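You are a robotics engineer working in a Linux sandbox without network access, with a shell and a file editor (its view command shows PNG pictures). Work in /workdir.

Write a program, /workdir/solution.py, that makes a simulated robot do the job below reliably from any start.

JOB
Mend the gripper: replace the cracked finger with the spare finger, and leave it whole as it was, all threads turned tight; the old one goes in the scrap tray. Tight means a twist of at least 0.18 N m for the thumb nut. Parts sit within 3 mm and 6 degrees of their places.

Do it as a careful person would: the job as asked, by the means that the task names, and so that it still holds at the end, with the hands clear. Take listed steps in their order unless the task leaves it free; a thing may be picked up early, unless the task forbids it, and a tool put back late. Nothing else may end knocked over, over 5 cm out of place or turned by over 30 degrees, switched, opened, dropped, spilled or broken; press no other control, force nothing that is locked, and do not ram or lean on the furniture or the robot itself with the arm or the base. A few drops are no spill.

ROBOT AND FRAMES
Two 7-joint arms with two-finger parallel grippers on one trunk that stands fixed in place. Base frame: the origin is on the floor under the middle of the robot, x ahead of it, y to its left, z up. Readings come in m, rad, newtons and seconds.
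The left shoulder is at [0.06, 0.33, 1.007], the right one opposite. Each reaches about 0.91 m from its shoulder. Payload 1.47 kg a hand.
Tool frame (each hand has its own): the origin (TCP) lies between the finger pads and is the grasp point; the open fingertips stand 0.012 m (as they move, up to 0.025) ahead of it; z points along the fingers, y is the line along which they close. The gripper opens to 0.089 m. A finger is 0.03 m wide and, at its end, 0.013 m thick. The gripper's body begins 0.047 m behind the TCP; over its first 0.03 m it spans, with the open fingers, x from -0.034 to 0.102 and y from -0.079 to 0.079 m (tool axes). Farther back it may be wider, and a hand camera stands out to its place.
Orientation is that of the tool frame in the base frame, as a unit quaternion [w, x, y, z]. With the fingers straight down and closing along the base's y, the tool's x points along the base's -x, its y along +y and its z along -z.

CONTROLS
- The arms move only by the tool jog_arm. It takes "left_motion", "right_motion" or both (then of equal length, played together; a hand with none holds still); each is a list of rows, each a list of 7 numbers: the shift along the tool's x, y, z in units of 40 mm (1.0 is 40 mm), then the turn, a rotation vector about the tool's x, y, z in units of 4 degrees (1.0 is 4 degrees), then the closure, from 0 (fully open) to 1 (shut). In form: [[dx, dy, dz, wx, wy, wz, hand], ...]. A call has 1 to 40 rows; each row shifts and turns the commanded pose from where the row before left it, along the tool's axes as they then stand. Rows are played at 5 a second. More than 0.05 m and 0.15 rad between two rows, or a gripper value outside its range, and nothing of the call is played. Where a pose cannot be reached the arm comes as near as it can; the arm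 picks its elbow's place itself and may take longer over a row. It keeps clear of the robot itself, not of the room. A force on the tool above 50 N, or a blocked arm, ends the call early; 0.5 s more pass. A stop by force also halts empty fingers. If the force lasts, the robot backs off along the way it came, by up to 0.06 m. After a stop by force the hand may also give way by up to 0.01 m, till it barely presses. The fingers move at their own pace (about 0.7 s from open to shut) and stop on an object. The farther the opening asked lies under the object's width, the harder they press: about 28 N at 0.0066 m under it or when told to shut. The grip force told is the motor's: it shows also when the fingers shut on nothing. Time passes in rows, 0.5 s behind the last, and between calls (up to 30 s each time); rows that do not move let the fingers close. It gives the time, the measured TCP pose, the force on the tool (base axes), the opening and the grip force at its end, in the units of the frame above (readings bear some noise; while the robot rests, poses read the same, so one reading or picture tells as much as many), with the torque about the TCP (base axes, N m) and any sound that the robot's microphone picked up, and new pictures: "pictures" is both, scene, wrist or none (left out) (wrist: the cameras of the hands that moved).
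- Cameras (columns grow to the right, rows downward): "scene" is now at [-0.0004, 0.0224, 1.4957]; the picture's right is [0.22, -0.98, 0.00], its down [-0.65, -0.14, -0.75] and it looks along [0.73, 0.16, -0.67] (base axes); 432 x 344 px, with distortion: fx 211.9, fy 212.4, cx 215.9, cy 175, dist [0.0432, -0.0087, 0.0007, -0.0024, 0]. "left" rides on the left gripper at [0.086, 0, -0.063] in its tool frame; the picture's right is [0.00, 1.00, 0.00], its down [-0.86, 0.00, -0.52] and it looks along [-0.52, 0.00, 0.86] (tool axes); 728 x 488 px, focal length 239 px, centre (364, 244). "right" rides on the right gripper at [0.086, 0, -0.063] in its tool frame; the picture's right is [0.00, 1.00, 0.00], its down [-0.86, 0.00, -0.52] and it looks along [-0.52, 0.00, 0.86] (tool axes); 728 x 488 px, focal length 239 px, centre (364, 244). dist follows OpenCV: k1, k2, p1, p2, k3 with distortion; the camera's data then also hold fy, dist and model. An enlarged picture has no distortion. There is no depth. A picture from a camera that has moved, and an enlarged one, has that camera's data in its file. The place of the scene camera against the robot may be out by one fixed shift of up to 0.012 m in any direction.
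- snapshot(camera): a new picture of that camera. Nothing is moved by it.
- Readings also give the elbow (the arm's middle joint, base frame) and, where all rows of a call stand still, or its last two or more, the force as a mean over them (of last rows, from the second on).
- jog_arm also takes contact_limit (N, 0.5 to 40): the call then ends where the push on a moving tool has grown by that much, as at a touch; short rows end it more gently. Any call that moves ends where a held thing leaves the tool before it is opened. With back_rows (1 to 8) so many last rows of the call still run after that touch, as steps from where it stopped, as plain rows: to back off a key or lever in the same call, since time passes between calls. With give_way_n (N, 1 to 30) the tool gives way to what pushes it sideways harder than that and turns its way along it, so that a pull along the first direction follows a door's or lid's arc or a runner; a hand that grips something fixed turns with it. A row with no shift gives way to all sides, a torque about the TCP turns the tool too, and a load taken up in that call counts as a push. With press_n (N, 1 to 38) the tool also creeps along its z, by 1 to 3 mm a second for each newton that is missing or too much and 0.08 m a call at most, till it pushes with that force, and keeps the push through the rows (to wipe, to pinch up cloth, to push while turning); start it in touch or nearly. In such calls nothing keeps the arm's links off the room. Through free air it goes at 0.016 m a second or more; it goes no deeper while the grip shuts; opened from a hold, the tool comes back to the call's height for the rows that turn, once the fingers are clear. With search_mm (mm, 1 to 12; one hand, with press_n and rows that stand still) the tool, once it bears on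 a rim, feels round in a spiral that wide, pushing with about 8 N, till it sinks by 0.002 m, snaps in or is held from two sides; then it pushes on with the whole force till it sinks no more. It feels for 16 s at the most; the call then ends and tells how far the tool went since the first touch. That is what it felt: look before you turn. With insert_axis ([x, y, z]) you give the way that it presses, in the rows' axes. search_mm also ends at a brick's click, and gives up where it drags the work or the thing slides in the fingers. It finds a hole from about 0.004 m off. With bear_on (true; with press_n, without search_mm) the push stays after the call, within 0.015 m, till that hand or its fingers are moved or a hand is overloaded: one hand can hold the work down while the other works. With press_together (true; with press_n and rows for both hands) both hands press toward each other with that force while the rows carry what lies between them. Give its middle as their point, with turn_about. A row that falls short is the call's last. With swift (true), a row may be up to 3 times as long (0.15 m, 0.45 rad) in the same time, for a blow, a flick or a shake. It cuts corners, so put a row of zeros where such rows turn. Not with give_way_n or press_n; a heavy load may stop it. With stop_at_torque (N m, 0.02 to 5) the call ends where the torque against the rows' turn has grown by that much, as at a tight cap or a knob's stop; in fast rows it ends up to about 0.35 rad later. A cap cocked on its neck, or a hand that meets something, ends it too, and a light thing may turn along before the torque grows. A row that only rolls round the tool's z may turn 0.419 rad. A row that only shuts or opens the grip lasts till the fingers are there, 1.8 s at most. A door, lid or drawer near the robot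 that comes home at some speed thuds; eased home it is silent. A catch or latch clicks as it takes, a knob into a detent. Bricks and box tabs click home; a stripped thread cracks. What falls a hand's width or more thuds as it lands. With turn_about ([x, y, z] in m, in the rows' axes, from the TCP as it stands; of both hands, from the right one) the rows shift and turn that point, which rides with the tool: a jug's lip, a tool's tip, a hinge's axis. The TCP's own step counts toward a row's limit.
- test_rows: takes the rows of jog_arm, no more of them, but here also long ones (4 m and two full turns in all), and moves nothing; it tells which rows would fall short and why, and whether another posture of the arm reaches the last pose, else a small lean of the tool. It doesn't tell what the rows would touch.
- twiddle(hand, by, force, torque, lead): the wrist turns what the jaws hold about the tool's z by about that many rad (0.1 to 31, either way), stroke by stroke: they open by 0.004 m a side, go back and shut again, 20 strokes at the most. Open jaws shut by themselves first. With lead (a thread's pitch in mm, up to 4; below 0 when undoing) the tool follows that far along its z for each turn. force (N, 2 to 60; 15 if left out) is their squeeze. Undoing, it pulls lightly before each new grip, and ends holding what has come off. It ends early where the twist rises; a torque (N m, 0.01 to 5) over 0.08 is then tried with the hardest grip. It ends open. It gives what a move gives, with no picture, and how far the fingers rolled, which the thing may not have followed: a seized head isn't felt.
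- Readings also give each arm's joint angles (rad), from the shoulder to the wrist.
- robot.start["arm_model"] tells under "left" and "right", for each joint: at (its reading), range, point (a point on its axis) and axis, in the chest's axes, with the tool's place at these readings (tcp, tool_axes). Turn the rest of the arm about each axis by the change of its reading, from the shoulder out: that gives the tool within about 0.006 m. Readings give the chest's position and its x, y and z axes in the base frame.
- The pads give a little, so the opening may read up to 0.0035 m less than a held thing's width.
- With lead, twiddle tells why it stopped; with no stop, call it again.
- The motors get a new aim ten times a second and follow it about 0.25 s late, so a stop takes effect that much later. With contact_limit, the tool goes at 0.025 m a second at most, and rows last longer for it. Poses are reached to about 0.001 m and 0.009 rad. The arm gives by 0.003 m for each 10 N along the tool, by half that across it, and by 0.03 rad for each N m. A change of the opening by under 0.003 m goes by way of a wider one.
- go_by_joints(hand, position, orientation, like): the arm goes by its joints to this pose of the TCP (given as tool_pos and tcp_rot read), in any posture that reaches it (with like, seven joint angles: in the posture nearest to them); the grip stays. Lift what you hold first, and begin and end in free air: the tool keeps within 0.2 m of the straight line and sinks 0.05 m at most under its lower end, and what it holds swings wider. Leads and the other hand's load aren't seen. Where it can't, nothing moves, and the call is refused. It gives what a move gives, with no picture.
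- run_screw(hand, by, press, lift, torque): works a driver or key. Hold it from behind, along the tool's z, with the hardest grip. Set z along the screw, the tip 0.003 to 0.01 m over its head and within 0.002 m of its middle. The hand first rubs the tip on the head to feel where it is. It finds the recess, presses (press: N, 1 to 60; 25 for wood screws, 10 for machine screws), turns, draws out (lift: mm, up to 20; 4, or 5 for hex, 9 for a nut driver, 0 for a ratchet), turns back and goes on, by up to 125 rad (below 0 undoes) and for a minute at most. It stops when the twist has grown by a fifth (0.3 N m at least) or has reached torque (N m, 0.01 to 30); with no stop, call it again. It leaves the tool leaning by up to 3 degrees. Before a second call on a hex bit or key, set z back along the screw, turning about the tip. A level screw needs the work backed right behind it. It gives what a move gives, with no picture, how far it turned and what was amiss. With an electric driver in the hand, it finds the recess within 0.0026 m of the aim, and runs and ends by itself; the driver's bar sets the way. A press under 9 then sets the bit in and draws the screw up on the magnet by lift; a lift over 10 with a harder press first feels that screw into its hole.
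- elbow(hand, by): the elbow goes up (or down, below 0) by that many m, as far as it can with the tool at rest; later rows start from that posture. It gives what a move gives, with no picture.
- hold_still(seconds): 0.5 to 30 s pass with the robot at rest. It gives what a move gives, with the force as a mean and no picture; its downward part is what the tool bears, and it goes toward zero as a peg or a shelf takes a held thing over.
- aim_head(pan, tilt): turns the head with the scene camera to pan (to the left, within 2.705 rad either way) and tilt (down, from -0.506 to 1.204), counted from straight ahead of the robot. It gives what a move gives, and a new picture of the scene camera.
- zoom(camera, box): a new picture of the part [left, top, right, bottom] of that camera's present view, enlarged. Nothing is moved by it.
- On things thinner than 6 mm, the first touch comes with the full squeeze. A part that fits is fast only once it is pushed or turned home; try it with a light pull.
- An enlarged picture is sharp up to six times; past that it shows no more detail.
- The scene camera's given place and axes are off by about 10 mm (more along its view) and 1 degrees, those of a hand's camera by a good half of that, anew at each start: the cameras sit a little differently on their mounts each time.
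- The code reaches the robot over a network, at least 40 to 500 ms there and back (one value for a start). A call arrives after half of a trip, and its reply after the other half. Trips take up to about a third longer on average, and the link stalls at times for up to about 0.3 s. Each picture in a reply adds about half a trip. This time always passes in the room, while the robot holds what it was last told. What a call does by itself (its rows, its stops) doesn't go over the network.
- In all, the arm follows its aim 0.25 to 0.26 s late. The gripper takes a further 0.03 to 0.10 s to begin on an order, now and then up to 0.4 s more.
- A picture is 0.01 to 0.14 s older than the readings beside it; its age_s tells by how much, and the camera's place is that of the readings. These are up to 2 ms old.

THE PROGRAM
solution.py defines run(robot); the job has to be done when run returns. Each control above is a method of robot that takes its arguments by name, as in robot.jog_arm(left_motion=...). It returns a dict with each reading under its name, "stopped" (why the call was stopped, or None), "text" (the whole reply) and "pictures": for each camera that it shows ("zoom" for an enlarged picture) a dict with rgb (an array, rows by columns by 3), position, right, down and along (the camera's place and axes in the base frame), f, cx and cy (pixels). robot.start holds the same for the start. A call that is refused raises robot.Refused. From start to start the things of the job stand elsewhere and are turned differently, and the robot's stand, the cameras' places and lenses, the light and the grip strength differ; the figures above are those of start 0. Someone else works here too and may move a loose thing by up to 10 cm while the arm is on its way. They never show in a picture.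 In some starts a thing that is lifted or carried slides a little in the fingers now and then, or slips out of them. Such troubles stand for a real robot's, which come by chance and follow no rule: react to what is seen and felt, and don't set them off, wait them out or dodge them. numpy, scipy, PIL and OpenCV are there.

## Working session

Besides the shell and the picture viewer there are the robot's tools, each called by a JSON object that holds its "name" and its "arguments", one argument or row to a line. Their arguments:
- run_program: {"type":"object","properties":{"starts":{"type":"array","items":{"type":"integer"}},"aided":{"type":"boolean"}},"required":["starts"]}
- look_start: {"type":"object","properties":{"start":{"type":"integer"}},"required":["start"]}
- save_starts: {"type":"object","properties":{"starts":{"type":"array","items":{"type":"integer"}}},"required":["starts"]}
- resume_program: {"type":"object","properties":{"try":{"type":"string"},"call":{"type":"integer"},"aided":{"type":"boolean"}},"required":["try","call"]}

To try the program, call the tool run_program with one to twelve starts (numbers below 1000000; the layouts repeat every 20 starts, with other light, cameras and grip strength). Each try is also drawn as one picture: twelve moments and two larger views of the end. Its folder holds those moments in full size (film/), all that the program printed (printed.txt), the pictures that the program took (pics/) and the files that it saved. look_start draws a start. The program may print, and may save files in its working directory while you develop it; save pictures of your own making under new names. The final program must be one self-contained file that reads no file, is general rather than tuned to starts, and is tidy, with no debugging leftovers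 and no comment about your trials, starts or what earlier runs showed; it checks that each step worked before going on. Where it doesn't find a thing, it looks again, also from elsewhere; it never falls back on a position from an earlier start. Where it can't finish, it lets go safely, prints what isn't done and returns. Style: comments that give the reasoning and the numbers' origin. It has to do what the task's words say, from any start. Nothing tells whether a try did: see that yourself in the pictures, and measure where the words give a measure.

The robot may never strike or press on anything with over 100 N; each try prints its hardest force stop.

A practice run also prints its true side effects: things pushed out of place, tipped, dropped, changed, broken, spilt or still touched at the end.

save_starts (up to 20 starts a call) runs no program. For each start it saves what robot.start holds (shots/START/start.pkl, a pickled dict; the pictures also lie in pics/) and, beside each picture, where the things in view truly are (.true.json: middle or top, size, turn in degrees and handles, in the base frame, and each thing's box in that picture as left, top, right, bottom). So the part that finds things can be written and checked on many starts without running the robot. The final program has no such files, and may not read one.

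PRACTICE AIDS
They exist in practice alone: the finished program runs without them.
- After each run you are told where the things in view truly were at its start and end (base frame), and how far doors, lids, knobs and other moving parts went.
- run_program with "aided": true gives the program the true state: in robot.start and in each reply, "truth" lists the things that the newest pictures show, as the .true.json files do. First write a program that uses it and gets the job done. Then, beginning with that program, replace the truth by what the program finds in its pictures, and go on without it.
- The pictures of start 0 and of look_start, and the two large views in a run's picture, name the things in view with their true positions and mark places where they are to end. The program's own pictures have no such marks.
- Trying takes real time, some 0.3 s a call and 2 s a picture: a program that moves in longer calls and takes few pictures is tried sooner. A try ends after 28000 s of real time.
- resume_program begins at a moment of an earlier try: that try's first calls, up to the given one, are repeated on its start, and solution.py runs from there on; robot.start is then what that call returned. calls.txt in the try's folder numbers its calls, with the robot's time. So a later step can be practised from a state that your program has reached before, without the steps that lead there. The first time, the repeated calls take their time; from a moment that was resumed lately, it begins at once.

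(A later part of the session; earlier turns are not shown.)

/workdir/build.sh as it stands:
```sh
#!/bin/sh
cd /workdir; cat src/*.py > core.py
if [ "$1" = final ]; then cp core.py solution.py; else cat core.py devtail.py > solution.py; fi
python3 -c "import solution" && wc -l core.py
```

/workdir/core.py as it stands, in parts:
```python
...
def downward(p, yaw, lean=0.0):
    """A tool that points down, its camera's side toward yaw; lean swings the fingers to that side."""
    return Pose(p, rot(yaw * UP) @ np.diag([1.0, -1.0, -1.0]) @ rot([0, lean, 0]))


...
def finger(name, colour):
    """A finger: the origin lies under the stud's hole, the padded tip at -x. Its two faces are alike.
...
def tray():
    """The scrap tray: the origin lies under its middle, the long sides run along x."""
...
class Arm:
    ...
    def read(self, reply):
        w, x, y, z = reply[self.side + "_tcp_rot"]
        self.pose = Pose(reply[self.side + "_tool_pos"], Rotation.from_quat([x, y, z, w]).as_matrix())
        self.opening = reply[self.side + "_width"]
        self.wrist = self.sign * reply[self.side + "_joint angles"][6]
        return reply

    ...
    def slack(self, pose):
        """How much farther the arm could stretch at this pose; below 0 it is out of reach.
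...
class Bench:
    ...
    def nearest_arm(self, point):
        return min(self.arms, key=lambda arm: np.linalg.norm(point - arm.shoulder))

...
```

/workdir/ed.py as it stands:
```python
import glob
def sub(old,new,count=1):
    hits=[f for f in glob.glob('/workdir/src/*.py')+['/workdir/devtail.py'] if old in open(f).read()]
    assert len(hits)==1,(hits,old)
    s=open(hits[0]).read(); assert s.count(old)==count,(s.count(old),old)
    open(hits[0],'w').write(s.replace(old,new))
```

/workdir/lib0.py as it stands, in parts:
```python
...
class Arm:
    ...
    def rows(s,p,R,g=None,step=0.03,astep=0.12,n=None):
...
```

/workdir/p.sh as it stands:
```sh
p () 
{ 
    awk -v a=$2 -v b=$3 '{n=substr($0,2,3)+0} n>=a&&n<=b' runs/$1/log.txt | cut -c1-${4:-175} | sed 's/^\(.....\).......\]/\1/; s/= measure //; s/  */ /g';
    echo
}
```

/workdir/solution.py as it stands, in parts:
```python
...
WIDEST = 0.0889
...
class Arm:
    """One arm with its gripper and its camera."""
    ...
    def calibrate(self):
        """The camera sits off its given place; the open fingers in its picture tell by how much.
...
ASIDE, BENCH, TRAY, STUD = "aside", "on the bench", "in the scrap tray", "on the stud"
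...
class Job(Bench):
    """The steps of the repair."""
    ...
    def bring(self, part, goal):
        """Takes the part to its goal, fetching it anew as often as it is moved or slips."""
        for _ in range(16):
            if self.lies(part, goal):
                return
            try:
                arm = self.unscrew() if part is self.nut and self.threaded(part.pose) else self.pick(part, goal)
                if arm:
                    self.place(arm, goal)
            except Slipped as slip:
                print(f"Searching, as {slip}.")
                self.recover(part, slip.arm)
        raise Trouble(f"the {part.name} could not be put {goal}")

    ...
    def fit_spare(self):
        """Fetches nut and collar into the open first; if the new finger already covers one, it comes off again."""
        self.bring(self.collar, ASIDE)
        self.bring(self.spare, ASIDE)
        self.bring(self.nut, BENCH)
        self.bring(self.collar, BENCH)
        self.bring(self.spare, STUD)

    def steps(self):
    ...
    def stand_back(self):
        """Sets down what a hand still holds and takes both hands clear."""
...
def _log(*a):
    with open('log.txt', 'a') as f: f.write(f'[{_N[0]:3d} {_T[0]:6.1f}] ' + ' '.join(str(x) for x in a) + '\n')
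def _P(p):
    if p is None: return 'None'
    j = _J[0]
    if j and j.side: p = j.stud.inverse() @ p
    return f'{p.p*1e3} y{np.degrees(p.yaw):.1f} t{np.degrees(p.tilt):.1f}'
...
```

```bash
cd /workdir && python3 summ.py runs/052_* | cut -c1-520; . ./p.sh; grep -n "recover" runs/052_start6032/log.txt | cut -c1-80; grep -n "drag_out" runs/052_start6012/log.txt | cut -c1-80
```

```text
052_start6012 183 tw-14 tw-14 tw-7. T@41(z101) P:colL P:craL P:spaR P:colL SLID@115[-1.2 -0.1  1. ]4 P:thuR P:thuR OFF@150 [-5.7 2.7 5.1] 0.003 tw14. tw14. tw8.0! tw0.0! | gri0.87 spa0.73 thu0.75 col0.89 cra0.87 tray0.43
052_start6020 184 tw-14 tw-14 tw-6. T@41(z97) T@44(z97) T@47(z98) P:colL P:craL P:spaL P:colL T@116(z100) T@122(z100) P:thuL T@145(z102) tw14. tw14. tw8.0! tw0.0! | gri0.91 spa0.76 thu0.68 col0.78 cra0.86 tray0.41
052_start6021 179 tw-14 tw-14 tw-6. T@41(z99) T@44(z99) T@47(z101) none@54:spa P:colL P:craL P:spaR P:colL P:thuL T@139(z101) tw14. tw14. tw8.0! tw0.0! | gri0.92 spa0.79 thu0.66 col0.87 cra0.86 tray0.45
052_start6032 229 tw-14 tw-14 tw-12 T@41(z100) P:colL none@67:tray P:craL  RECOVER@79 P:craL P:spaR P:colL  RECOVER@132 none@154:col none@181:col DRAG@181 P:spaL P:spaR OFF@210 [ 2.5 -2.3 3.7] 0.004 none@218:col DRAG@218 none@227:col DRAG@227 | gri0.90 spa0.70 thu0.94 col0.65 cra0.87 tray0.41
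052_start6035 209 none@12:spa none@15:spa OFF@21 [ 2.4 -2.3 -4.6] 0.013 tw-14 tw-14 tw-7. T@50(z99) none@56:tray none@60:tray P:colL none@75:tray P:craR P:spaR P:spaR P:colL SLID@155[-1.4  0.   1.2]1 P:thuL T@173(z100) tw14. tw14. tw8.0! tw0.0! | gri0.90 spa0.82 thu0.83 col0.88 cra0.87 tray0.41
052_start6052 175 tw-14 tw-14 tw-8.off P:colL none@52:tray P:craL P:spaR T@88(z100) T@94(z81) WIGGLE@97  P:colL P:thuL T@135(z102) tw14. tw14. tw8.0! tw0.0! | gri0.87 spa0.66 thu0.86 col0.86 cra0.82 tray0.42
102:[ 79  315.9] > recover cracked finger left
187:[132  406.0] > recover collar left
```

```bash
cd /workdir && . ./p.sh; p 052_start6032 48 68 170 | sed 's/ q \[[^]]*\]//'; p 052_start6032 122 182 190 | sed 's/ q \[[^]]*\]//'; ls runs/052_start6032/fit1[3-8]*.jpg | xargs -n1 basename | tr '\n' ' '
```

```text
[ 48 262.9] left thumb nut 0.98 [-99.9 -63.6 38.2] y-60.3 t0.3
[ 48 262.9] = inspect left True [ 0.4 0. 25.6] pitch 0.2
[ 49 266.4] jog l le=5 [-99. -63.9 43.2] y-83.2 t179.8 F [-1 -1 0] w 25.7 
[ 50 266.4] left spare finger 0.96 c1.00/1.00+ [ -58.2 -101.8 0.2] y47.4 t0.0
[ 51 266.4] left thumb nut 0.94 [-99. -64.3 17.5] y-83.2 t0.0
[ 51 266.4] = inspect left True [ 0.3 -0. 25.7] pitch 0.1
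[ 52 269.9] jog l le=5 [-100.6 -63.9 50.7] y-60.5 t179.7 F [-1 0 -1] w 25.7 
[ 53 269.9] left spare finger 0.93 c1.00/1.00+ [ -58.9 -101.1 -0.2] y47.6 t0.0
[ 54 269.9] left thumb nut 0.94 [-100.4 -64.3 25.1] y-60.5 t0.1
[ 54 269.9] = inspect left True [ 0.4 -0. 25.7] pitch 0.2
[ 55 274.7] jog l le=14 co=6 [-101. -63.8 26.3] y-60.6 t179.7 F [ 0 -1 0] w 25.7 
[ 56 275.9] jog l le=2 [-101.1 -63.8 26.2] y-60.6 t179.7 F [-1 0 0] w 39.4 
[ 57 276.9] jog l le=2 [-99.5 -61.8 61.3] y-60.6 t179.7 F [-1 0 0] w 39.4 
[ 57 276.9] > find thumb nut left
[ 58 276.9] left thumb nut 0.97 [-99.7 -62.9 0.1] y-60.6 t0.1
[ 58 276.9] > bring collar aside
[ 58 276.9] > pick collar aside
[ 58 276.9] = plan_grasp collar aside left [ 0.4 1.1 87.6] y-4.9 t180.0 open 0.039
[ 59 280.2] jog l le=11 [ 1.2 0.6 110.7] y-4.8 t179.5 F [0 0 0] w 39.4 
[ 60 280.2] left gripper 0.91 [ 0.9 37.2 1.4] y-0.1 t0.4
[ 60 280.2] > find collar left
[ 61 280.2] left collar 0.97 [-0.2 -0.2 61. ] y0.0 t3.4
[ 62 283.8] jog l le=12 co=6 [-0.1 1. 86. ] y-5.0 t179.8 F [1 0 0] w 39.4 
[ 63 285.2] jog l le=2 [-0.1 1. 86. ] y-5.0 t179.8 F [ 0 1 -1] w 22.9 
[ 64 288.0] jog l le=11 co=6 [ -0.2 -0.3 108. ] y-5.0 t179.8 F [-1 0 1] w 22.9 
[ 64 288.0] > place left aside
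[ 64 288.0] > deliver left aside
[ 65 288.0] left collar 0.96 [ 0.3 -0.3 81.9] y-5.0 t0.8
[ 65 288.0] = inspect left True [ 0.6 0. 26.1] pitch 0.6
[ 66 292.6] jog l le=13 [-81.7 155.1 65. ] y51.6 t179.1 F [ 1 0 -1] w 22.9 
[ 67 292.6] = spot_tray 0.12 s0.09 s0.00 None
[ 68 292.6] left collar 1.00 [-81.1 155.6 38.7] y51.6 t0.2
[ 68 292.6] = inspect left True [ 0.4 0. 26.3] pitch 0.8

[122 387.0] jog r ri=28 [-275.4 -404.1 309.6] y-11.5 t179.8 F [0 0 0] w 33.9 
[123 388.1] go_ r [-276.1 -404.2 307.9] y-11.5 t179.8 F [0 0 0] w 33.9 
[124 389.3] jog l le=2 [-276.4 375. 306.7] y11.2 t179.9 F [0 0 1] w 38.8 
[125 394.1] jog l le=21 [-74.4 157.4 61.6] y5.9 t179.7 F [0 0 0] w 38.8 
[125 394.1] > find collar left
[126 394.1] left collar 0.98 [-78.4 156.1 0.4] y51.5 t0.1
[127 398.8] jog l le=19 co=6 [-72.5 157.1 28.5] y5.9 t179.8 F [ 0 0 -1] w 38.8 
[128 400.0] jog l le=2 [-72.6 157.2 28.4] y5.9 t179.8 F [0 1 0] w 22.4 
[129 401.6] jog l le=5 co=6 [-72.6 157.8 36.7] y5.9 t179.8 F [1 0 0] w 22.4 
[129 401.6] > place left on the stud
[129 401.6] > deliver left on the stud
[130 401.6] left collar 1.00 [-78.9 157.3 8.6] y5.9 t0.8
[130 401.6] = inspect left True [-6.3 0. 28.1] pitch 0.7
[131 404.9] jog l le=13 [-17.4 42.1 124. ] y1.1 t179.3 F [ 0 0 -1] w 0.2 stopped in row 12 (left hand): the held thing left the tool
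[132 406.0] > recover collar left
[133 407.2] jog l le=2 [-17.4 43.2 123.4] y1.3 t179.1 F [-1 0 -1] w 4.0 
[134 408.1] jog l le=1 [-15.8 42.6 134.7] y1.3 t179.1 F [0 0 0] w 4.0 
[135 409.5] jog l le=2 [-15.8 42.5 134.9] y1.3 t179.1 F [0 0 0] w 59.6 
[135 409.5] > find collar left
[154 409.5] left collar 0.25 0.34 s0.57 0.33 0.31 0.30 s0.49 0.38 0.41 0.49 s0.46 0.26 0.23 0.36 None
[155 423.9] jog l le=5 [-23.2 42.1 171.3] y-25.5 t174.5 F [ 0 0 -1] w 59.6 
[155 423.9] = calibrate left True [ 78.6 2.8 -55.3]
[174 423.9] left collar 0.00 0.28 s0.46 0.50 0.50 0.54 s0.35 0.36 0.36 0.41 s0.35 0.45 0.42 0.65 [-42. 66.6 0.1] y-0.1 t0.0
[174 423.9] > pick collar on the stud
[174 423.9] = plan_grasp collar on the stud None
[175 439.7] jog l le=3 [-43.1 68.2 169.3] y-24.1 t174.1 F [ 0 -1 0] w 59.6 
[175 439.7] = calibrate left True [ 78.6 2.8 -55.3]
[181 439.7] left collar s0.22 s0.20 s0.33 0.21 0.21 0.13 s0.28 0.13 0.14 0.27 s0.27 0.29 0.29 0.64 None
[181 439.7] > drag_out collar
[182 453.7] jog l le=22 [-274.1 376.5 307.4] y11.3 t179.7 F [0 0 1] w 59.6 

fit130.jpg fit136.jpg fit137.jpg fit139.jpg fit139b.jpg fit140.jpg fit140b.jpg fit141.jpg fit141b.jpg fit141c.jpg fit142.jpg fit142b.jpg fit142c.jpg fit143.jpg fit143b.jpg fit143c.jpg fit144.jpg fit145.jpg fit146.jpg fit146b.jpg fit147.jpg fit148.jpg fit149.jpg fit149b.jpg fit150.jpg fit151.jpg fit151b.jpg fit152.jpg fit153.jpg fit153b.jpg fit154.jpg fit156.jpg fit157.jpg fit159.jpg fit159b.jpg fit160.jpg fit160b.jpg fit161.jpg fit161b.jpg fit162.jpg fit162b.jpg fit162c.jpg fit163.jpg fit163b.jpg fit163c.jpg fit164.jpg fit164b.jpg fit164c.jpg fit165.jpg fit166.jpg fit167.jpg fit168.jpg fit169.jpg fit170.jpg fit171.jpg fit171b.jpg fit171c.jpg fit172.jpg fit172b.jpg fit173.jpg fit174.jpg fit174b.jpg fit174c.jpg fit176.jpg fit176b.jpg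 fit178.jpg fit178b.jpg fit179.jpg fit179b.jpg fit179c.jpg fit180.jpg fit180b.jpg fit180c.jpg fit181.jpg fit181b.jpg fit181c.jpg fit186.jpg fit187.jpg 
```

```bash
cd /workdir && cat > parkside.py <<'E'
import re,glob,numpy as np,sys,collections
res=collections.defaultdict(list)
for d in sorted(glob.glob('runs/0*_start*')):
    k=int(d[5:8])
    if k<int(sys.argv[1]): continue
    try: L=open(d+'/log.txt').read().split('\n')
    except: continue
    st=int(d.split('start')[1])
    stud=[l for l in L if '] stud ' in l]
    g=None;out=[];cur=None;arm=None
    for i,l in enumerate(L):
        m=re.search(r'= measure \w+ gripper \S+ \[\s*(-?[\d.]+)\s+(-?[\d.]+)\s+(-?[\d.]+)\s*\]',l)
        if m and 25<abs(float(m.group(2)))<45: g=np.sign(float(m.group(2)))
        m=re.search(r'> bring (thumb nut|collar|cracked finger) (aside|in the)',l)
        if m: cur=m.group(1) if m.group(2)=='aside' else None
        if '> bring spare' in l: break
        m=re.search(r'> place (\w+) aside',l)
        if m: arm=m.group(1)[0]
        if cur and arm:
            m=re.search(r'= measure \w+ '+cur+r' .*\[\s*(-?[\d.]+)\s+(-?[\d.]+)\s+(-?[\d.]+)\s*\]',l)
            if m and abs(float(m.group(3)))<4 and g:
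                out.append(f"{cur[:3]}{arm}({float(m.group(1)):.0f},{-g*float(m.group(2)):.0f})"); arm=None
    if out: res[st%20].append(' '.join(out)+(' | '+stud[0].split('stud')[1][:24] if stud and not res[st%20] else ''))
for k in sorted(res): print(k,' ; '.join(res[k][:3]))
E
python3 parkside.py 43
```

```text
(no output)
```

```bash
cd /workdir && grep -m3 "gripper" runs/052_start6032/log.txt; grep -m3 "> place" runs/052_start6032/log.txt;  grep -m3 "> bring" runs/052_start6032/log.txt; tail -1 runs/052_start6032/log.txt; sed -i 's/if k<int(sys.argv\[1\])/if k<int(sys.argv[1]) or k in (46,47,51)/' parkside.py; python3 - <<'E'
import re
s=open('/workdir/parkside.py').read()
s=s.replace("if '> bring spare' in l: break","if '> bring spare finger on' in l: break")
open('/workdir/parkside.py','w').write(s)
E
python3 parkside.py 39; ls runs | tail -5
```

```text
[ 10   17.6] = measure left gripper  0.78 0.99 0.72 1.00 s0.34 s0.59 s0.67 0.81 [656.7  51.4 739.7] y0.1 t0.4
[ 16   27.1] = measure left gripper  0.92 [ 0.2 34.9 -1. ] y-0.0 t0.3
[ 23  101.7] = measure left gripper  0.93 [-1.4 35.1  0.2] y-0.2 t0.3
[ 44  257.2] > place left aside
[ 64  288.0] > place left aside
[ 90  331.8] > place left in the scrap tray
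[ 13   17.6] > bring thumb nut aside
[ 58  276.9] > bring collar aside
[ 72  301.5] > bring cracked finger in the scrap tray
[229  559.5] stud [657.1  14.3 739.4] 0.05725114996151455
052_start6020
052_start6021
052_start6032
052_start6035
052_start6052
```

```bash
cd /workdir && sed -i 's/gripper \\S+ \\\[/gripper\\s+\\S+ \\[/' parkside.py && python3 parkside.py 39
```

```text
0 thul(-22,126) coll(-60,64) |  [657.   64.1 739.5] -0. ; thul(-21,123) coll(-60,63)
1 thul(-81,84) coll(-2,104) |  [657.1  64.3 739.8] 0.3 ; thul(-78,84) coll(1,104)
2 thur(60,124) colr(-80,83) |  [656.7 -36.2 739.5] 0.2 ; thur(60,126) colr(-80,82)
3 thur(-83,86) colr(1,104) |  [706.9 -35.7 739.5] -0. ; thur(-81,102) colr(2,103)
4 thur(-63,63) colr(41,206) |  [707.2 -35.7 739.6] 0.2 ; colr(-100,83)
5 thul(-19,125) coll(-22,205) |  [490.2 439.1 739.7] 45. ; thul(-21,124) coll(-19,205)
6 thul(20,123) coll(22,204) |  [525.2 404.1 739.4] 44.
7 thur(58,122) colr(60,204) |  [657.  -35.8 739.6] -0.
8 thur(-40,124) colr(20,102) |  [657.4 -36.2 739.5] 0.2
9 thur(-38,125) colr(21,105) |  [657.  -35.8 739.7] -0.
10 thur(-1,125) colr(-78,85) |  [657.3 -35.9 739.8] -0. ; thur(-1,124) colr(-80,86) ; thur(1,123) colr(-84,84)
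11 thur(0,124) colr(2,206) |  [707.2 -35.8 739.3] 0.0
12 thul(-102,64) coll(-80,-156) |  [657.   14.3 739.6] 0.0 ; thul(-100,64) coll(-76,-155) ; thul(-99,66) coll(-81,-154)
13 thur(1,103) colr(-80,86) |  [ 657.3 -135.8  739.4]  ; thur(1,124) colr(-80,83)
14 thur(-79,83) |  [657.2 -35.7 739.6] -0. ; thur(-80,104) colr(1,105)
15 thul(-42,142) coll(1,103) |  [657.2  64.2 739.3] -0. ; thul(-40,143) coll(-101,126) ; thul(-40,144) coll(-98,123)
16 thur(-1,124) colr(-78,85) |  [ 439.3 -490.3  739.4]  ; thur(1,123) colr(-80,105)
17 thur(1,126) colr(-80,84) |  [657.3 -35.8 739.7] 0.0 ; thur(1,125) colr(-79,84)
18 thur(-101,81) colr(62,104) |  [657.3 -35.7 739.6] -0. ; thur(-100,83) colr(41,105)
19 thur(-81,84) colr(-20,185) |  [657.5 -35.7 739.4] 0.0 ; thur(-77,83) colr(-20,184)
```

```bash
cd /workdir && grep -n "nearest_arm(self.stud.p)\|nearest_arm(self.tray" src/*.py; cat exp_drop.py | head -80; cat exp_between.py | head -70
```

```text
src/70_job.py:86:            taker = self.nearest_arm(self.tray.pose.p if part is self.old else self.stud.p)
src/70_job.py:135:        arms = [self.nearest_arm(self.stud.p)] if part.round and self.on_stud(part.pose) else self.arms
src/70_job.py:368:        arm = self.nearest_arm(self.stud.p)
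src/70_job.py:389:        arm, borne = self.nearest_arm(self.stud.p), 0

# injected drops: the fingers open for a moment at a chance row while a part is carried
_rng = [None]; _drops = {}; _play = Arm.play
def _p(s, rows, **k):
    if _rng[0] is None: _rng[0] = np.random.default_rng(int(abs(s.mount.p[0]) * 1e7) + SEED)
    part = s.part
    if part and len(rows) > 3 and _drops.get(part.name, 0) < 2 and sum(_drops.values()) < 4 and _rng[0].random() < (0.04 if k else 0.3):
        n = int(_rng[0].integers(1, len(rows)))
        if not _play(s, rows[:n], **k): return False
        _drops[part.name] = _drops.get(part.name, 0) + 1
        _log('DROP', part.name, _P(s.pose @ s.hold))
        s.robot.jog_arm(**{s.side + '_motion': [[0] * 6 + [1 - (s.opening + 0.012) / WIDEST]] * 2}, pictures='none')
        return _play(s, [[0] * 6 + [1.0]] * 3)
    return _play(s, rows, **k)
Arm.play = _p
SEED = 1

# drops of the old finger between the carriers, each followed by the program's own recovery
def _run(robot):
    job = Job(robot)
    for arm in job.arms: arm.calibrate()
    rng = np.random.default_rng(int(abs(job.arms[0].mount.p[0]) * 1e7) + SEED)
    try:
        for name, step in job.steps()[:3]: step()
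    except Trouble as why: _log('FAIL early', why); return
    part = job.old
    for trial in range(TRIALS):
        arm = None
        try:
            for _ in range(4): arm = arm or job.pick(part, TRAY)
            if not arm: raise Trouble('no pick')
            x, y = rng.uniform(-0.012, 0.012), rng.uniform(0.022, 0.055)
            yaw = job.stud.yaw + rng.uniform(-0.2, 0.2)
            job.go(arm, level(job.stud((x, y, 0.085)), yaw) @ arm.hold.inverse())
            _log('DROP', part.name, _P(arm.pose @ arm.hold)); t0 = _N[0]
            arm.set_fingers(arm.opening + 0.012); arm.set_fingers(0); job.recover(part, arm)
            at = _P(part.pose); job.bring(part, TRAY)
            _log('RESULT ok', part.name, at, t0, _N[0] - t0); print('ok', at, _N[0] - t0)
        except Slipped as why:
            _log('RESULT slipped', why); job.recover(part, why.arm)
        except Trouble as why:
            _log('RESULT FAIL', why, _P(part.pose)); print('FAIL', why, _P(part.pose)); break
    job.stand_back()
SEED, TRIALS = 2, 4
```

```bash
cd /workdir && PYTHONPATH=. python3 - <<'E'
from ed import sub
sub('''    def seat(self, part):''','''    @property
    def fitter(self):
        """The arm that works at the stud. If both reach it with ease, the one on its side: that one can put
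        parts down there, and need not carry them across the sound finger."""
        if all(arm.slack(downward(self.stud((0, 0, 0.1)), 0)) > 0.02 for arm in self.arms):
            return self.nearest_arm(self.stud((0, self.side * 0.1, 0)))
        return self.nearest_arm(self.stud.p)

    def seat(self, part):''')
sub("taker = self.nearest_arm(self.tray.pose.p if part is self.old else self.stud.p)","taker = self.nearest_arm(self.tray.pose.p) if part is self.old else self.fitter")
sub("arms = [self.nearest_arm(self.stud.p)] if","arms = [self.fitter] if")
sub("        arm = self.nearest_arm(self.stud.p)\n","        arm = self.fitter\n")
sub("arm, borne = self.nearest_arm(self.stud.p), 0","arm, borne = self.fitter, 0")
E
cat > ringslips.py <<'E'
import re,glob,numpy as np
for d in sorted(glob.glob('runs/0*_start*')):
    k=int(d[5:8])
    if k<28: continue
    try: L=open(d+'/log.txt').read().split('\n')
    except: continue
    if any('DROP' in l for l in L): continue
    for i,l in enumerate(L):
        m=re.search(r'> recover (thumb nut|collar)',l)
        if not m: continue
        j=[x for x in L[:i] if 'jog' in x][-1]
        at=re.search(r'\[\s*(-?[\d.]+)\s+(-?[\d.]+)\s+(-?[\d.]+)\s*\] y',j)
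        end=None
        for x in L[i:]:
            mm=re.search(r'= measure \w+ '+m.group(1)+r' .*\[\s*(-?[\d.]+)\s+(-?[\d.]+)\s+(-?[\d.]+)\s*\] y\S+ t(\S+)',x)
            if mm: end=[round(float(v)) for v in mm.groups()];break
        print(d[5:],m.group(1)[:3],[round(float(v)) for v in at.groups()],end)
E
python3 ringslips.py
```

```text
034_start116 thu [-1, -31, 113] [-83, -86, 18, 180]
034_start116 thu [-74, -123, 43] [-76, -123, 0, 0]
034_start117 thu [0, -71, 82] [39, -277, 13, 90]
034_start117 thu [27, -172, 59] [36, -248, 1, 0]
035_start116 thu [-2, -70, 84] [-2, -134, 18, 180]
036_start135 thu [-2, -67, 71] [16, -126, 18, 180]
036_start138 thu [-8, -13, 112] [-88, -66, 18, 180]
037_start2042 thu [37, -83, 67] [-21, -41, 21, 106]
038_start3005 thu [-10, -46, 109] [-22, -95, 0, 0]
038_start3005 thu [-8, -43, 107] [-70, -76, 13, 90]
039_start3014 col [-1, -77, 72] [-189, -63, 10, 90]
043_start5010 thu [0, -35, 112] [-39, -82, 18, 180]
043_start5010 thu [-20, -45, 107] [-16, -132, 18, 180]
043_start5010 thu [-7, -16, 113] [-24, -82, 13, 90]
043_start5010 thu [22, -46, 105] [40, -92, 0, 0]
043_start5010 thu [2, 0, 110] [11, -28, 8, 0]
043_start5010 thu [8, -40, 112] [2, -60, 13, 90]
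043_start5010 thu [1, 0, 112] None
048_start5024 thu [-80, -68, 63] [-49, 17, 18, 180]
048_start5024 col [0, 1, 109] [0, -2, 74, 35]
051_start6000 thu [-20, -126, 63] [-17, -105, 0, 0]
052_start6032 col [-17, 42, 124] [-42, 67, 0, 0]
```

```bash
cd /workdir && cat > stress_rings.py <<'E'


# ======== stress: collar and nut are dropped on their way to and from the stud, each followed by the program's own recovery
SEED = 1
_rng = [None]; _armed = [False]; _play = Arm.play
def _p(s, rows, **k):
    part = s.part
    if _armed[0] and part and part.round and len(rows) > 4 and not k:
        _armed[0] = False
        n = int(_rng[0].integers(1, len(rows) + 1))
        if not _play(s, rows[:n], **k): return False
        _log('DROP', part.name, _P(s.pose @ s.hold))
        s.robot.jog_arm(**{s.side + '_motion': [[0] * 6 + [1 - (s.opening + 0.012) / WIDEST]] * 2}, pictures='none')
        return _play(s, [[0] * 6 + [1.0]] * 3)
    return _play(s, rows, **k)
Arm.play = _p
def _run(robot):
    job = Job(robot)
    for arm in job.arms: arm.calibrate()
    _rng[0] = np.random.default_rng(int(abs(job.arms[0].mount.p[0]) * 1e7) + SEED)
    try:
        for name, step in job.steps()[:5]: step()
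    except Trouble as why: print('FAIL early', why); return
    count = 0
    for part, goal in [(job.collar, STUD), (job.nut, STUD), (job.nut, BENCH), (job.collar, BENCH)] * 2:
        _armed[0] = True; t0 = _N[0]
        for attempt in range(3):
            try:
                if attempt and isinstance(last, Covered):
                    job.fit_spare()
                    if part is job.nut: job.bring(job.collar, STUD)
                job.bring(part, goal); break
            except (Trouble, robot.Refused) as why:
                last = why; print('setback', why, _P(part.pose), _N[0]); job.stand_back()
        else:
            print('FAIL after', count); return
        count += 1; _log('RESULT ok', part.name, goal, _N[0] - t0)
    print('ALL', count); job.stand_back()
E
./build.sh && cat stress_rings.py >> solution.py && sed -i 's/^                print(f"Searching, as {slip}.")/                pass/' solution.py && python3 -c "import solution"
```

```text
1654 core.py
```

{"name": "run_program", "arguments": {
  "starts": [6032,6012,6000,6002,6003,6005,6007,6013,6015,6016],
  "aided": false
}}

```text
start 6032: the program ran to its end; ended at 1096 s after 593 calls; force stops 0; side effects: none; picture: runs/053_start6032/film.png
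truly, at the start (base frame, m): orange finger middle [0.62, 0.086, 0.794], turned -90.0 degrees; clamp collar middle [0.657, 0.086, 0.804], turned -90.0 degrees; spare finger middle [0.574, -0.115, 0.746], turned -42.0 degrees; clamp collar middle [0.657, 0.014, 0.804], turned -90.0 degrees; thumb nut middle [0.657, 0.086, 0.817], turned -90.0 degrees; thumb nut middle [0.657, 0.014, 0.817], turned -90.0 degrees; cracked finger middle [0.62, 0.014, 0.794], turned -90.0 degrees; scrap tray top [0.66, 0.29, 0.744], turned 90.0 degrees; scrap tray middle [0.66, 0.29, 0.754], turned -90.0 degrees
truly, at the end (base frame, m): orange finger middle [0.62, 0.086, 0.794], turned -90.0 degrees; clamp collar middle [0.657, 0.086, 0.804], turned -90.0 degrees; spare finger middle [0.62, 0.014, 0.794], turned -90.0 degrees; clamp collar middle [0.718, -0.09, 0.744], turned -112.0 degrees; thumb nut middle [0.657, 0.086, 0.817], turned -90.0 degrees; thumb nut middle [0.658, -0.111, 0.749], turned -23.0 degrees; cracked finger middle [0.662, 0.291, 0.75], turned -90.0 degrees; scrap tray top [0.66, 0.29, 0.744], turned 90.0 degrees; scrap tray middle [0.66, 0.29, 0.754], turned -90.0 degrees
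setback it found no way there; nothing moved [ -41.8 -195.7   14.8] y14.7 t0.3 455
ALL 8

start 6012: the program ran to its end; ended at 952 s after 399 calls; force stops 0; side effects: none; picture: runs/053_start6012/film.png
truly, at the start (base frame, m): orange finger middle [0.62, 0.086, 0.794], turned -90.0 degrees; clamp collar middle [0.657, 0.086, 0.804], turned -90.0 degrees; spare finger middle [0.574, -0.115, 0.746], turned -42.0 degrees; clamp collar middle [0.657, 0.014, 0.804], turned -90.0 degrees; thumb nut middle [0.657, 0.086, 0.817], turned -90.0 degrees; thumb nut middle [0.657, 0.014, 0.817], turned -90.0 degrees; cracked finger middle [0.62, 0.014, 0.794], turned -90.0 degrees; scrap tray top [0.66, 0.29, 0.744], turned 90.0 degrees
truly, at the end (base frame, m): orange finger middle [0.62, 0.086, 0.794], turned -90.0 degrees; clamp collar middle [0.657, 0.086, 0.804], turned -90.0 degrees; spare finger middle [0.617, -0.169, 0.746], turned -97.0 degrees; clamp collar middle [0.628, 0.008, 0.744], turned -117.0 degrees; thumb nut middle [0.657, 0.086, 0.817], turned -90.0 degrees; thumb nut middle [0.659, -0.087, 0.749], turned 37.0 degrees; cracked finger middle [0.663, 0.294, 0.75], turned -90.0 degrees; scrap tray top [0.66, 0.29, 0.744], turned 90.0 degrees; scrap tray middle [0.66, 0.29, 0.754], turned -90.0 degrees
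setback the collar lies where no hand can get at it [-27.1 -11.4   8.8] y-0.2 t1.4 357
setback the collar lies where no hand can get at it [-27.1  -8.    1.2] y-0.2 t3.1 386
setback the collar lies where no hand can get at it [-27.7  -7.3   0. ] y-0.2 t0.0 397
FAIL after 4

start 6000: the program ran to its end; ended at 2193 s after 1195 calls; force stops 0; side effects: gr collar r on the floor; picture: runs/053_start6000/film.png
truly, at the start (base frame, m): orange finger middle [0.621, 0.136, 0.794], turned -90.0 degrees; clamp collar middle [0.657, 0.136, 0.804], turned -90.0 degrees; spare finger middle [0.54, -0.102, 0.746], turned -169.0 degrees; clamp collar middle [0.657, 0.064, 0.804], turned -90.0 degrees; thumb nut middle [0.657, 0.136, 0.817], turned -90.0 degrees; thumb nut middle [0.657, 0.064, 0.817], turned -90.0 degrees; cracked finger middle [0.621, 0.064, 0.794], turned -90.0 degrees; scrap tray top [0.66, 0.34, 0.744], turned 90.0 degrees; scrap tray middle [0.66, 0.34, 0.754], turned -90.0 degrees
truly, at the end (base frame, m): orange finger middle [0.621, 0.136, 0.794], turned -90.0 degrees; clamp collar middle [0.657, 0.136, 0.804], turned -90.0 degrees; spare finger middle [0.62, 0.064, 0.794], turned -91.0 degrees; thumb nut middle [0.657, 0.136, 0.817], turned -90.0 degrees; thumb nut middle [0.597, -0.059, 0.749], turned 129.0 degrees; cracked finger middle [0.663, 0.342, 0.75], turned -90.0 degrees; scrap tray top [0.66, 0.34, 0.744], turned 90.0 degrees; scrap tray middle [0.66, 0.34, 0.754], turned -90.0 degrees
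setback the collar was not found [-20.3 -48.6  84.9] y-11.2 t0.8 541
setback the collar was not found [ -54.2 -123.7    0. ] y0.1 t0.0 786
setback the collar was not found [ -54.2 -123.7    0. ] y0.1 t0.0 988
setback the collar was not found [ -54.2 -123.7    0. ] y0.1 t0.0 1193
FAIL after 4

start 6002: the program ran to its end; ended at 886 s after 420 calls; force stops 0; side effects: none; picture: runs/053_start6002/film.png
truly, at the start (base frame, m): orange finger middle [0.62, 0.036, 0.794], turned -90.0 degrees; clamp collar middle [0.657, 0.036, 0.804], turned -90.0 degrees; spare finger middle [0.603, -0.207, 0.746], turned 105.0 degrees; clamp collar middle [0.657, -0.036, 0.804], turned -90.0 degrees; thumb nut middle [0.657, 0.036, 0.817], turned -90.0 degrees; thumb nut middle [0.657, -0.036, 0.817], turned -90.0 degrees; cracked finger middle [0.621, -0.036, 0.794], turned -90.0 degrees; scrap tray top [0.66, 0.24, 0.744], turned 90.0 degrees
truly, at the end (base frame, m): orange finger middle [0.62, 0.036, 0.794], turned -90.0 degrees; spare finger middle [0.62, -0.036, 0.794], turned -90.0 degrees; clamp collar middle [0.606, -0.089, 0.744], turned 176.0 degrees; thumb nut middle [0.657, 0.036, 0.817], turned -90.0 degrees; thumb nut middle [0.656, -0.158, 0.749], turned 129.0 degrees; cracked finger middle [0.655, 0.243, 0.75], turned -89.0 degrees; scrap tray top [0.659, 0.246, 0.744], turned 89.0 degrees; scrap tray middle [0.659, 0.246, 0.754], turned -91.0 degrees
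ALL 8

start 6003: the program ran to its end; ended at 1930 s after 1323 calls; force stops 0; side effects: gr collar r on the floor; picture: runs/053_start6003/film.png
truly, at the start (base frame, m): orange finger middle [0.67, 0.036, 0.794], turned -90.0 degrees; clamp collar middle [0.707, 0.036, 0.804], turned -90.0 degrees; spare finger middle [0.672, -0.227, 0.746], turned -73.0 degrees; clamp collar middle [0.707, -0.036, 0.804], turned -90.0 degrees; thumb nut middle [0.707, 0.036, 0.817], turned -90.0 degrees; thumb nut middle [0.707, -0.036, 0.817], turned -90.0 degrees; cracked finger middle [0.671, -0.036, 0.794], turned -90.0 degrees; scrap tray top [0.649, 0.121, 0.744], turned -19.0 degrees; scrap tray middle [0.649, 0.121, 0.754], turned 161.0 degrees
truly, at the end (base frame, m): orange finger middle [0.67, 0.036, 0.794], turned -90.0 degrees; spare finger middle [0.67, -0.036, 0.794], turned -89.0 degrees; thumb nut middle [0.707, 0.036, 0.817], turned -90.0 degrees; thumb nut middle [0.708, -0.16, 0.749], turned 6.0 degrees; cracked finger middle [0.65, 0.125, 0.75], turned 159.0 degrees; scrap tray top [0.649, 0.121, 0.744], turned -19.0 degrees
setback the collar was not found [-10.1 -10.9  84.7] y1.3 t1.4 648
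setback the collar was not found [-10.1 -10.9  84.7] y1.3 t1.4 983
setback the collar was not found [-10.1 -10.9  84.7] y1.3 t1.4 1321
FAIL after 7

start 6005: the program ran to its end; ended at 1786 s after 733 calls; force stops 0; side effects: gr nut r on the floor; picture: runs/053_start6005/film.png
truly, at the start (base frame, m): orange finger middle [0.413, 0.464, 0.794], turned -45.0 degrees; clamp collar middle [0.439, 0.49, 0.804], turned -45.0 degrees; spare finger middle [0.643, 0.377, 0.746], turned -144.0 degrees; clamp collar middle [0.49, 0.439, 0.804], turned -45.0 degrees; thumb nut middle [0.439, 0.49, 0.817], turned -45.0 degrees; thumb nut middle [0.49, 0.439, 0.817], turned -45.0 degrees; cracked finger middle [0.464, 0.413, 0.794], turned -45.0 degrees; scrap tray top [0.379, 0.396, 0.744], turned -134.0 degrees; scrap tray middle [0.379, 0.396, 0.754], turned 46.0 degrees; leaflet middle [0.667, 0.721, 0.873], turned -53.0 degrees
truly, at the end (base frame, m): orange finger middle [0.413, 0.464, 0.794], turned -45.0 degrees; spare finger middle [0.465, 0.413, 0.794], turned -45.0 degrees; thumb nut middle [0.439, 0.49, 0.817], turned -45.0 degrees; thumb nut middle [0.801, 0.202, 0.013], turned 26.0 degrees; cracked finger middle [0.378, 0.395, 0.75], turned -135.0 degrees; scrap tray top [0.379, 0.396, 0.744], turned -134.0 degrees; scrap tray middle [0.379, 0.396, 0.754], turned 46.0 degrees
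setback the thumb nut was not found [ -1.3 -29.8  83.9] y1.1 t0.4 470
setback the thumb nut was not found [ -1.3 -29.8  83.9] y1.1 t0.4 597
setback the thumb nut was not found [ -1.3 -29.8  83.9] y1.1 t0.4 731
FAIL after 5

start 6007: the program ran to its end; ended at 1004 s after 514 calls; force stops 0; side effects: none; picture: runs/053_start6007/film.png
truly, at the start (base frame, m): orange finger middle [0.62, 0.036, 0.794], turned -90.0 degrees; clamp collar middle [0.657, 0.036, 0.804], turned -90.0 degrees; spare finger middle [0.616, -0.16, 0.746], turned -157.0 degrees; clamp collar middle [0.657, -0.036, 0.804], turned -90.0 degrees; thumb nut middle [0.657, 0.036, 0.817], turned -90.0 degrees; thumb nut middle [0.657, -0.036, 0.817], turned -90.0 degrees; cracked finger middle [0.621, -0.036, 0.794], turned -90.0 degrees; scrap tray top [0.572, 0.096, 0.744], turned 169.0 degrees; scrap tray middle [0.572, 0.096, 0.754], turned -11.0 degrees
truly, at the end (base frame, m): orange finger middle [0.62, 0.036, 0.794], turned -90.0 degrees; clamp collar middle [0.657, 0.036, 0.804], turned -90.0 degrees; spare finger middle [0.621, -0.036, 0.794], turned -90.0 degrees; clamp collar middle [0.575, -0.12, 0.744], turned 109.0 degrees; thumb nut middle [0.657, 0.036, 0.817], turned -90.0 degrees; thumb nut middle [0.658, -0.138, 0.749], turned -139.0 degrees; cracked finger middle [0.561, 0.099, 0.75], turned -27.0 degrees; scrap tray top [0.572, 0.096, 0.744], turned 169.0 degrees
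setback it found no way there; nothing moved [ -40.1 -153.    16. ] y12.5 t0.1 233
ALL 8

start 6013: the program ran to its end; ended at 1557 s after 1093 calls; force stops 0; side effects: gr collar r on the floor; picture: runs/053_start6013/film.png
truly, at the start (base frame, m): orange finger middle [0.621, -0.064, 0.794], turned -90.0 degrees; clamp collar middle [0.657, -0.064, 0.804], turned -90.0 degrees; spare finger middle [0.552, -0.017, 0.746], turned 14.0 degrees; clamp collar middle [0.657, -0.136, 0.804], turned -90.0 degrees; thumb nut middle [0.657, -0.064, 0.817], turned -90.0 degrees; thumb nut middle [0.657, -0.136, 0.817], turned -90.0 degrees; cracked finger middle [0.621, -0.136, 0.794], turned -90.0 degrees; scrap tray top [0.66, 0.14, 0.744], turned 90.0 degrees; scrap tray middle [0.66, 0.14, 0.754], turned -90.0 degrees
truly, at the end (base frame, m): orange finger middle [0.621, -0.064, 0.794], turned -90.0 degrees; spare finger middle [0.62, -0.136, 0.794], turned -90.0 degrees; thumb nut middle [0.657, -0.064, 0.817], turned -90.0 degrees; thumb nut middle [0.657, -0.261, 0.749], turned 98.0 degrees; cracked finger middle [0.661, 0.142, 0.75], turned -90.0 degrees; scrap tray top [0.66, 0.14, 0.744], turned 90.0 degrees
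setback the collar was not found [-19.4 -17.2  84.5] y20.5 t0.4 505
setback the collar was not found [-19.4 -17.2  84.5] y20.5 t0.4 800
setback the collar was not found [-19.4 -17.2  84.5] y20.5 t0.4 1091
FAIL after 4

start 6015: the program ran to its end; ended at 904 s after 451 calls; force stops 0; side effects: none; picture: runs/053_start6015/film.png
truly, at the start (base frame, m): orange finger middle [0.62, 0.136, 0.794], turned -90.0 degrees; clamp collar middle [0.657, 0.136, 0.804], turned -90.0 degrees; spare finger middle [0.621, -0.16, 0.746], turned 76.0 degrees; clamp collar middle [0.657, 0.064, 0.804], turned -90.0 degrees; thumb nut middle [0.657, 0.136, 0.817], turned -90.0 degrees; thumb nut middle [0.657, 0.064, 0.817], turned -90.0 degrees; cracked finger middle [0.62, 0.064, 0.794], turned -90.0 degrees; scrap tray top [0.538, 0.062, 0.744], turned 1.0 degrees; scrap tray middle [0.538, 0.062, 0.754], turned -179.0 degrees
truly, at the end (base frame, m): orange finger middle [0.62, 0.136, 0.794], turned -90.0 degrees; spare finger middle [0.62, 0.064, 0.794], turned -90.0 degrees; clamp collar middle [0.587, -0.123, 0.744], turned 65.0 degrees; thumb nut middle [0.657, 0.136, 0.817], turned -90.0 degrees; thumb nut middle [0.616, -0.081, 0.749], turned 74.0 degrees; cracked finger middle [0.534, 0.064, 0.75], turned 1.0 degrees; scrap tray top [0.528, 0.062, 0.744], turned -3.0 degrees
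ALL 8

start 6016: the program ran to its end; ended at 1604 s after 1222 calls; force stops 0; side effects: gr collar r on the floor; picture: runs/053_start6016/film.png
truly, at the start (base frame, m): orange finger middle [0.464, -0.413, 0.794], turned -135.0 degrees; clamp collar middle [0.49, -0.439, 0.804], turned -135.0 degrees; spare finger middle [0.425, -0.362, 0.746], turned 147.0 degrees; clamp collar middle [0.439, -0.49, 0.804], turned -135.0 degrees; thumb nut middle [0.49, -0.439, 0.817], turned -135.0 degrees; thumb nut middle [0.439, -0.49, 0.817], turned -135.0 degrees; cracked finger middle [0.413, -0.464, 0.794], turned -135.0 degrees; scrap tray top [0.636, -0.297, 0.744], turned 45.0 degrees
truly, at the end (base frame, m): orange finger middle [0.464, -0.413, 0.794], turned -135.0 degrees; spare finger middle [0.413, -0.464, 0.794], turned -135.0 degrees; thumb nut middle [0.49, -0.439, 0.817], turned -135.0 degrees; thumb nut middle [0.352, -0.578, 0.749], turned -176.0 degrees; cracked finger middle [0.635, -0.299, 0.75], turned -135.0 degrees; scrap tray top [0.636, -0.297, 0.744], turned 45.0 degrees; scrap tray middle [0.636, -0.297, 0.754], turned -135.0 degrees
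setback the collar was not found [-8.8 -8.8 85.6] y-4.9 t0.5 559
setback the collar was not found [-8.8 -8.8 85.6] y-4.9 t0.5 888
setback the collar was not found [-8.8 -8.8 85.6] y-4.9 t0.5 1220
FAIL after 3
```

```bash
cd /workdir && . ./p.sh; p 053_start6007 226 240 230; p 053_start6032 446 460 230
```

```text
[226 538.6] jog r ri=13 [ -40.7 -163.3 61.3] y13.1 t179.9 F [0 1 1] w 39.2 q [ 0.4 1.4 -0.9 0.5 -2.2 -1.5 2.9] 
[226 538.6] > find thumb nut right
[227 538.6] right thumb nut 1.00 [ -41.2 -163.6 0.1] y13.3 t0.0
[228 543.2] jog r ri=19 co=6 [ -39.6 -162.2 26.4] y13.1 t179.9 F [ 0 -1 -1] w 39.2 q [ 0.4 1.4 -1. 0.6 -2.2 -1.4 2.9] 
[229 544.8] jog r ri=2 [ -39.6 -162.1 26.4] y13.1 t179.9 F [0 0 1] w 25.3 q [ 0.4 1.4 -1. 0.6 -2.2 -1.4 2.9] 
[230 546.4] jog r ri=5 co=6 [ -39.2 -162.8 36.3] y13.1 t179.9 F [ 0 0 -1] w 25.3 q [ 0.4 1.4 -1. 0.6 -2.2 -1.4 2.9] 
[230 546.4] > place right on the stud
[230 546.4] > deliver right on the stud
[231 546.4] right thumb nut 0.79 [ -40.2 -163. 9. ] y13.1 t0.2
[231 546.4] = inspect right True [-1. 0. 27.3] pitch 0.1
[232 547.9] jog r ri=12 [ -39.3 -152.8 43.3] y12.5 t179.7 F [1 2 1] w 25.3 q [ 0.4 1.5 -1.4 0.5 -1.8 -1.5 2.9] right hand out of reach, approached as far as the arm can: row 2 (row 2: the arm is stretched; short by 0.01 m
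[232 547.9] = OFF [ -39.9 -152.9 -69. ] 0.218
[233 555.0] jog r ri=32 [-280.1 -356.4 304.3] y-11.8 t179.7 F [ 0 0 -1] w 25.3 q [ 1.1 0.7 -1.9 1.9 -2.5 -1.6 2.4] 
[233 555.0] = OFF [-2. -2.7 -3.4] 0.006
[233 555.0] > place right on the bench
[233 555.0] > deliver right on the bench
[234 555.0] right thumb nut 0.84 [-281.6 -355.9 275.9] y-11.8 t0.3
[234 555.0] = inspect right True [-1.6 -0. 28.4] pitch 0.2
[235 563.3] jog r ri=30 [ -56.6 -263.2 66.6] y3.4 t179.6 F [ 0 -1 -1] w 25.3 q [ 0.5 1.2 -1.2 1.1 -2. -1.4 2.6] 
[236 563.3] right thumb nut 0.81 [ -57.8 -263.4 38.2] y3.4 t0.3
[236 563.3] = inspect right True [-1.3 -0. 28.4] pitch 0.2
[237 570.0] jog r ri=22 co=6 [ -59.3 -264.6 29.2] y2.7 t179.6 F [-1 0 0] w 25.3 q [ 0.5 1.3 -1.1 1.2 -2. -1.3 2.6] 
[238 571.2] jog r ri=2 [ -59.4 -264.6 29.2] y2.7 t179.6 F [0 0 0] w 39.1 q [ 0.5 1.3 -1.1 1.2 -2. -1.3 2.6] 
[239 572.2] jog r ri=2 [ -60.2 -264.7 61.7] y2.7 t179.6 F [ 0 1 -1] w 39.1 q [ 0.5 1.2 -1.2 1.1 -2. -1.4 2.6] 
[239 572.2] > find thumb nut right
[240 572.2] right thumb nut 1.00 [ -61.4 -264.7 0.1] y2.7 t0.1

[446 856.3] jog r ri=2 [ -54.4 -208.2 62.9] y14.2 t119.8 F [0 0 1] w 39.6 q [ 1.3 1.4 -1.2 2.4 -0.3 -1.2 1.3] 
[446 856.3] > find thumb nut right
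[447 856.3] right thumb nut 0.88 [ -41.4 -204.9 0.2] y14.0 t0.0
[447 856.3] > pick thumb nut on the stud
[447 856.3] = plan_grasp thumb nut on the stud right [ -41.4 -204.9 27.2] y14.1 t180.0 open 0.042
[448 861.6] jog r ri=15 [ -41.6 -203.2 63.4] y13.9 t179.8 F [0 1 0] w 39.6 q [ 0.5 1.4 -1.3 0.5 -1.9 -1.6 2.8] 
[448 861.6] > find thumb nut right
[449 861.6] right thumb nut 0.98 [ -41.7 -203.4 0.3] y14.0 t0.0
[450 866.4] jog r ri=20 co=6 [ -41.1 -204.1 26. ] y14.5 t179.7 F [0 0 0] w 39.6 q [ 0.5 1.4 -1.2 0.6 -1.9 -1.5 2.8] 
[451 867.6] jog r ri=2 [ -41.1 -204.1 26.1] y14.5 t179.8 F [0 0 1] w 25.8 q [ 0.5 1.4 -1.2 0.6 -1.9 -1.5 2.8] 
[452 869.2] jog r ri=5 co=6 [ -41.7 -204.9 34.2] y14.5 t179.8 F [0 0 0] w 25.8 q [ 0.5 1.4 -1.2 0.6 -2. -1.5 2.8] 
[452 869.2] > place right on the stud
[452 869.2] > deliver right on the stud
[453 869.2] right thumb nut 0.85 [ -41.6 -204.8 7.8] y14.5 t0.5
[453 869.2] = inspect right True [ 0.1 0.1 26.4] pitch 0.2
[454 870.7] jog r ri=13 [ -41.9 -195.7 41.2] y14.7 t180.0 F [ 0 -1 0] w 25.8 q [ 0.5 1.5 -1.4 0.5 -1.8 -1.5 2.8] right hand out of reach, approached as far as the arm can: row 2 (row 2: the arm is stretched; short by 0.0
[454 870.7] = OFF [ -41.7 -195.8 -70.2] 0.143
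[455 877.8] jog r ri=32 [-277.7 -402.7 308.3] y-11.6 t179.4 F [ 0 -1 -1] w 25.8 q [ 1.1 0.7 -1.9 1.9 -2.5 -1.6 2.4] 
[455 877.8] > place right on the bench
[455 877.8] > deliver right on the bench
[456 877.8] right thumb nut 0.80 [-277.7 -402.5 281.9] y-11.6 t1.0
[456 877.8] = inspect right True [ 0.1 0. 26.4] pitch 0.2
[457 886.9] jog r ri=31 [ -59.7 -267. 60.5] y8.6 t179.1 F [ 0 0 -1] w 25.2 q [ 0.6 1.3 -1.2 1.1 -2. -1.4 2.6] 
[458 886.9] right thumb nut 0.90 [ -59.3 -267.3 34.1] y8.6 t0.4
[458 886.9] = inspect right True [ 0.1 -0. 26.4] pitch 0.3
[459 893.2] jog r ri=20 co=6 [ -59.3 -263.3 27.4] y8.4 t179.7 F [-1 0 -1] w 25.2 q [ 0.6 1.3 -1.1 1.1 -2. -1.3 2.6] 
[460 894.4] jog r ri=2 [ -59.2 -263.3 27.5] y8.4 t179.7 F [ 0 -2 0] w 39.2 q [ 0.6 1.3 -1.1 1.1 -2. -1.3 2.6] 
```

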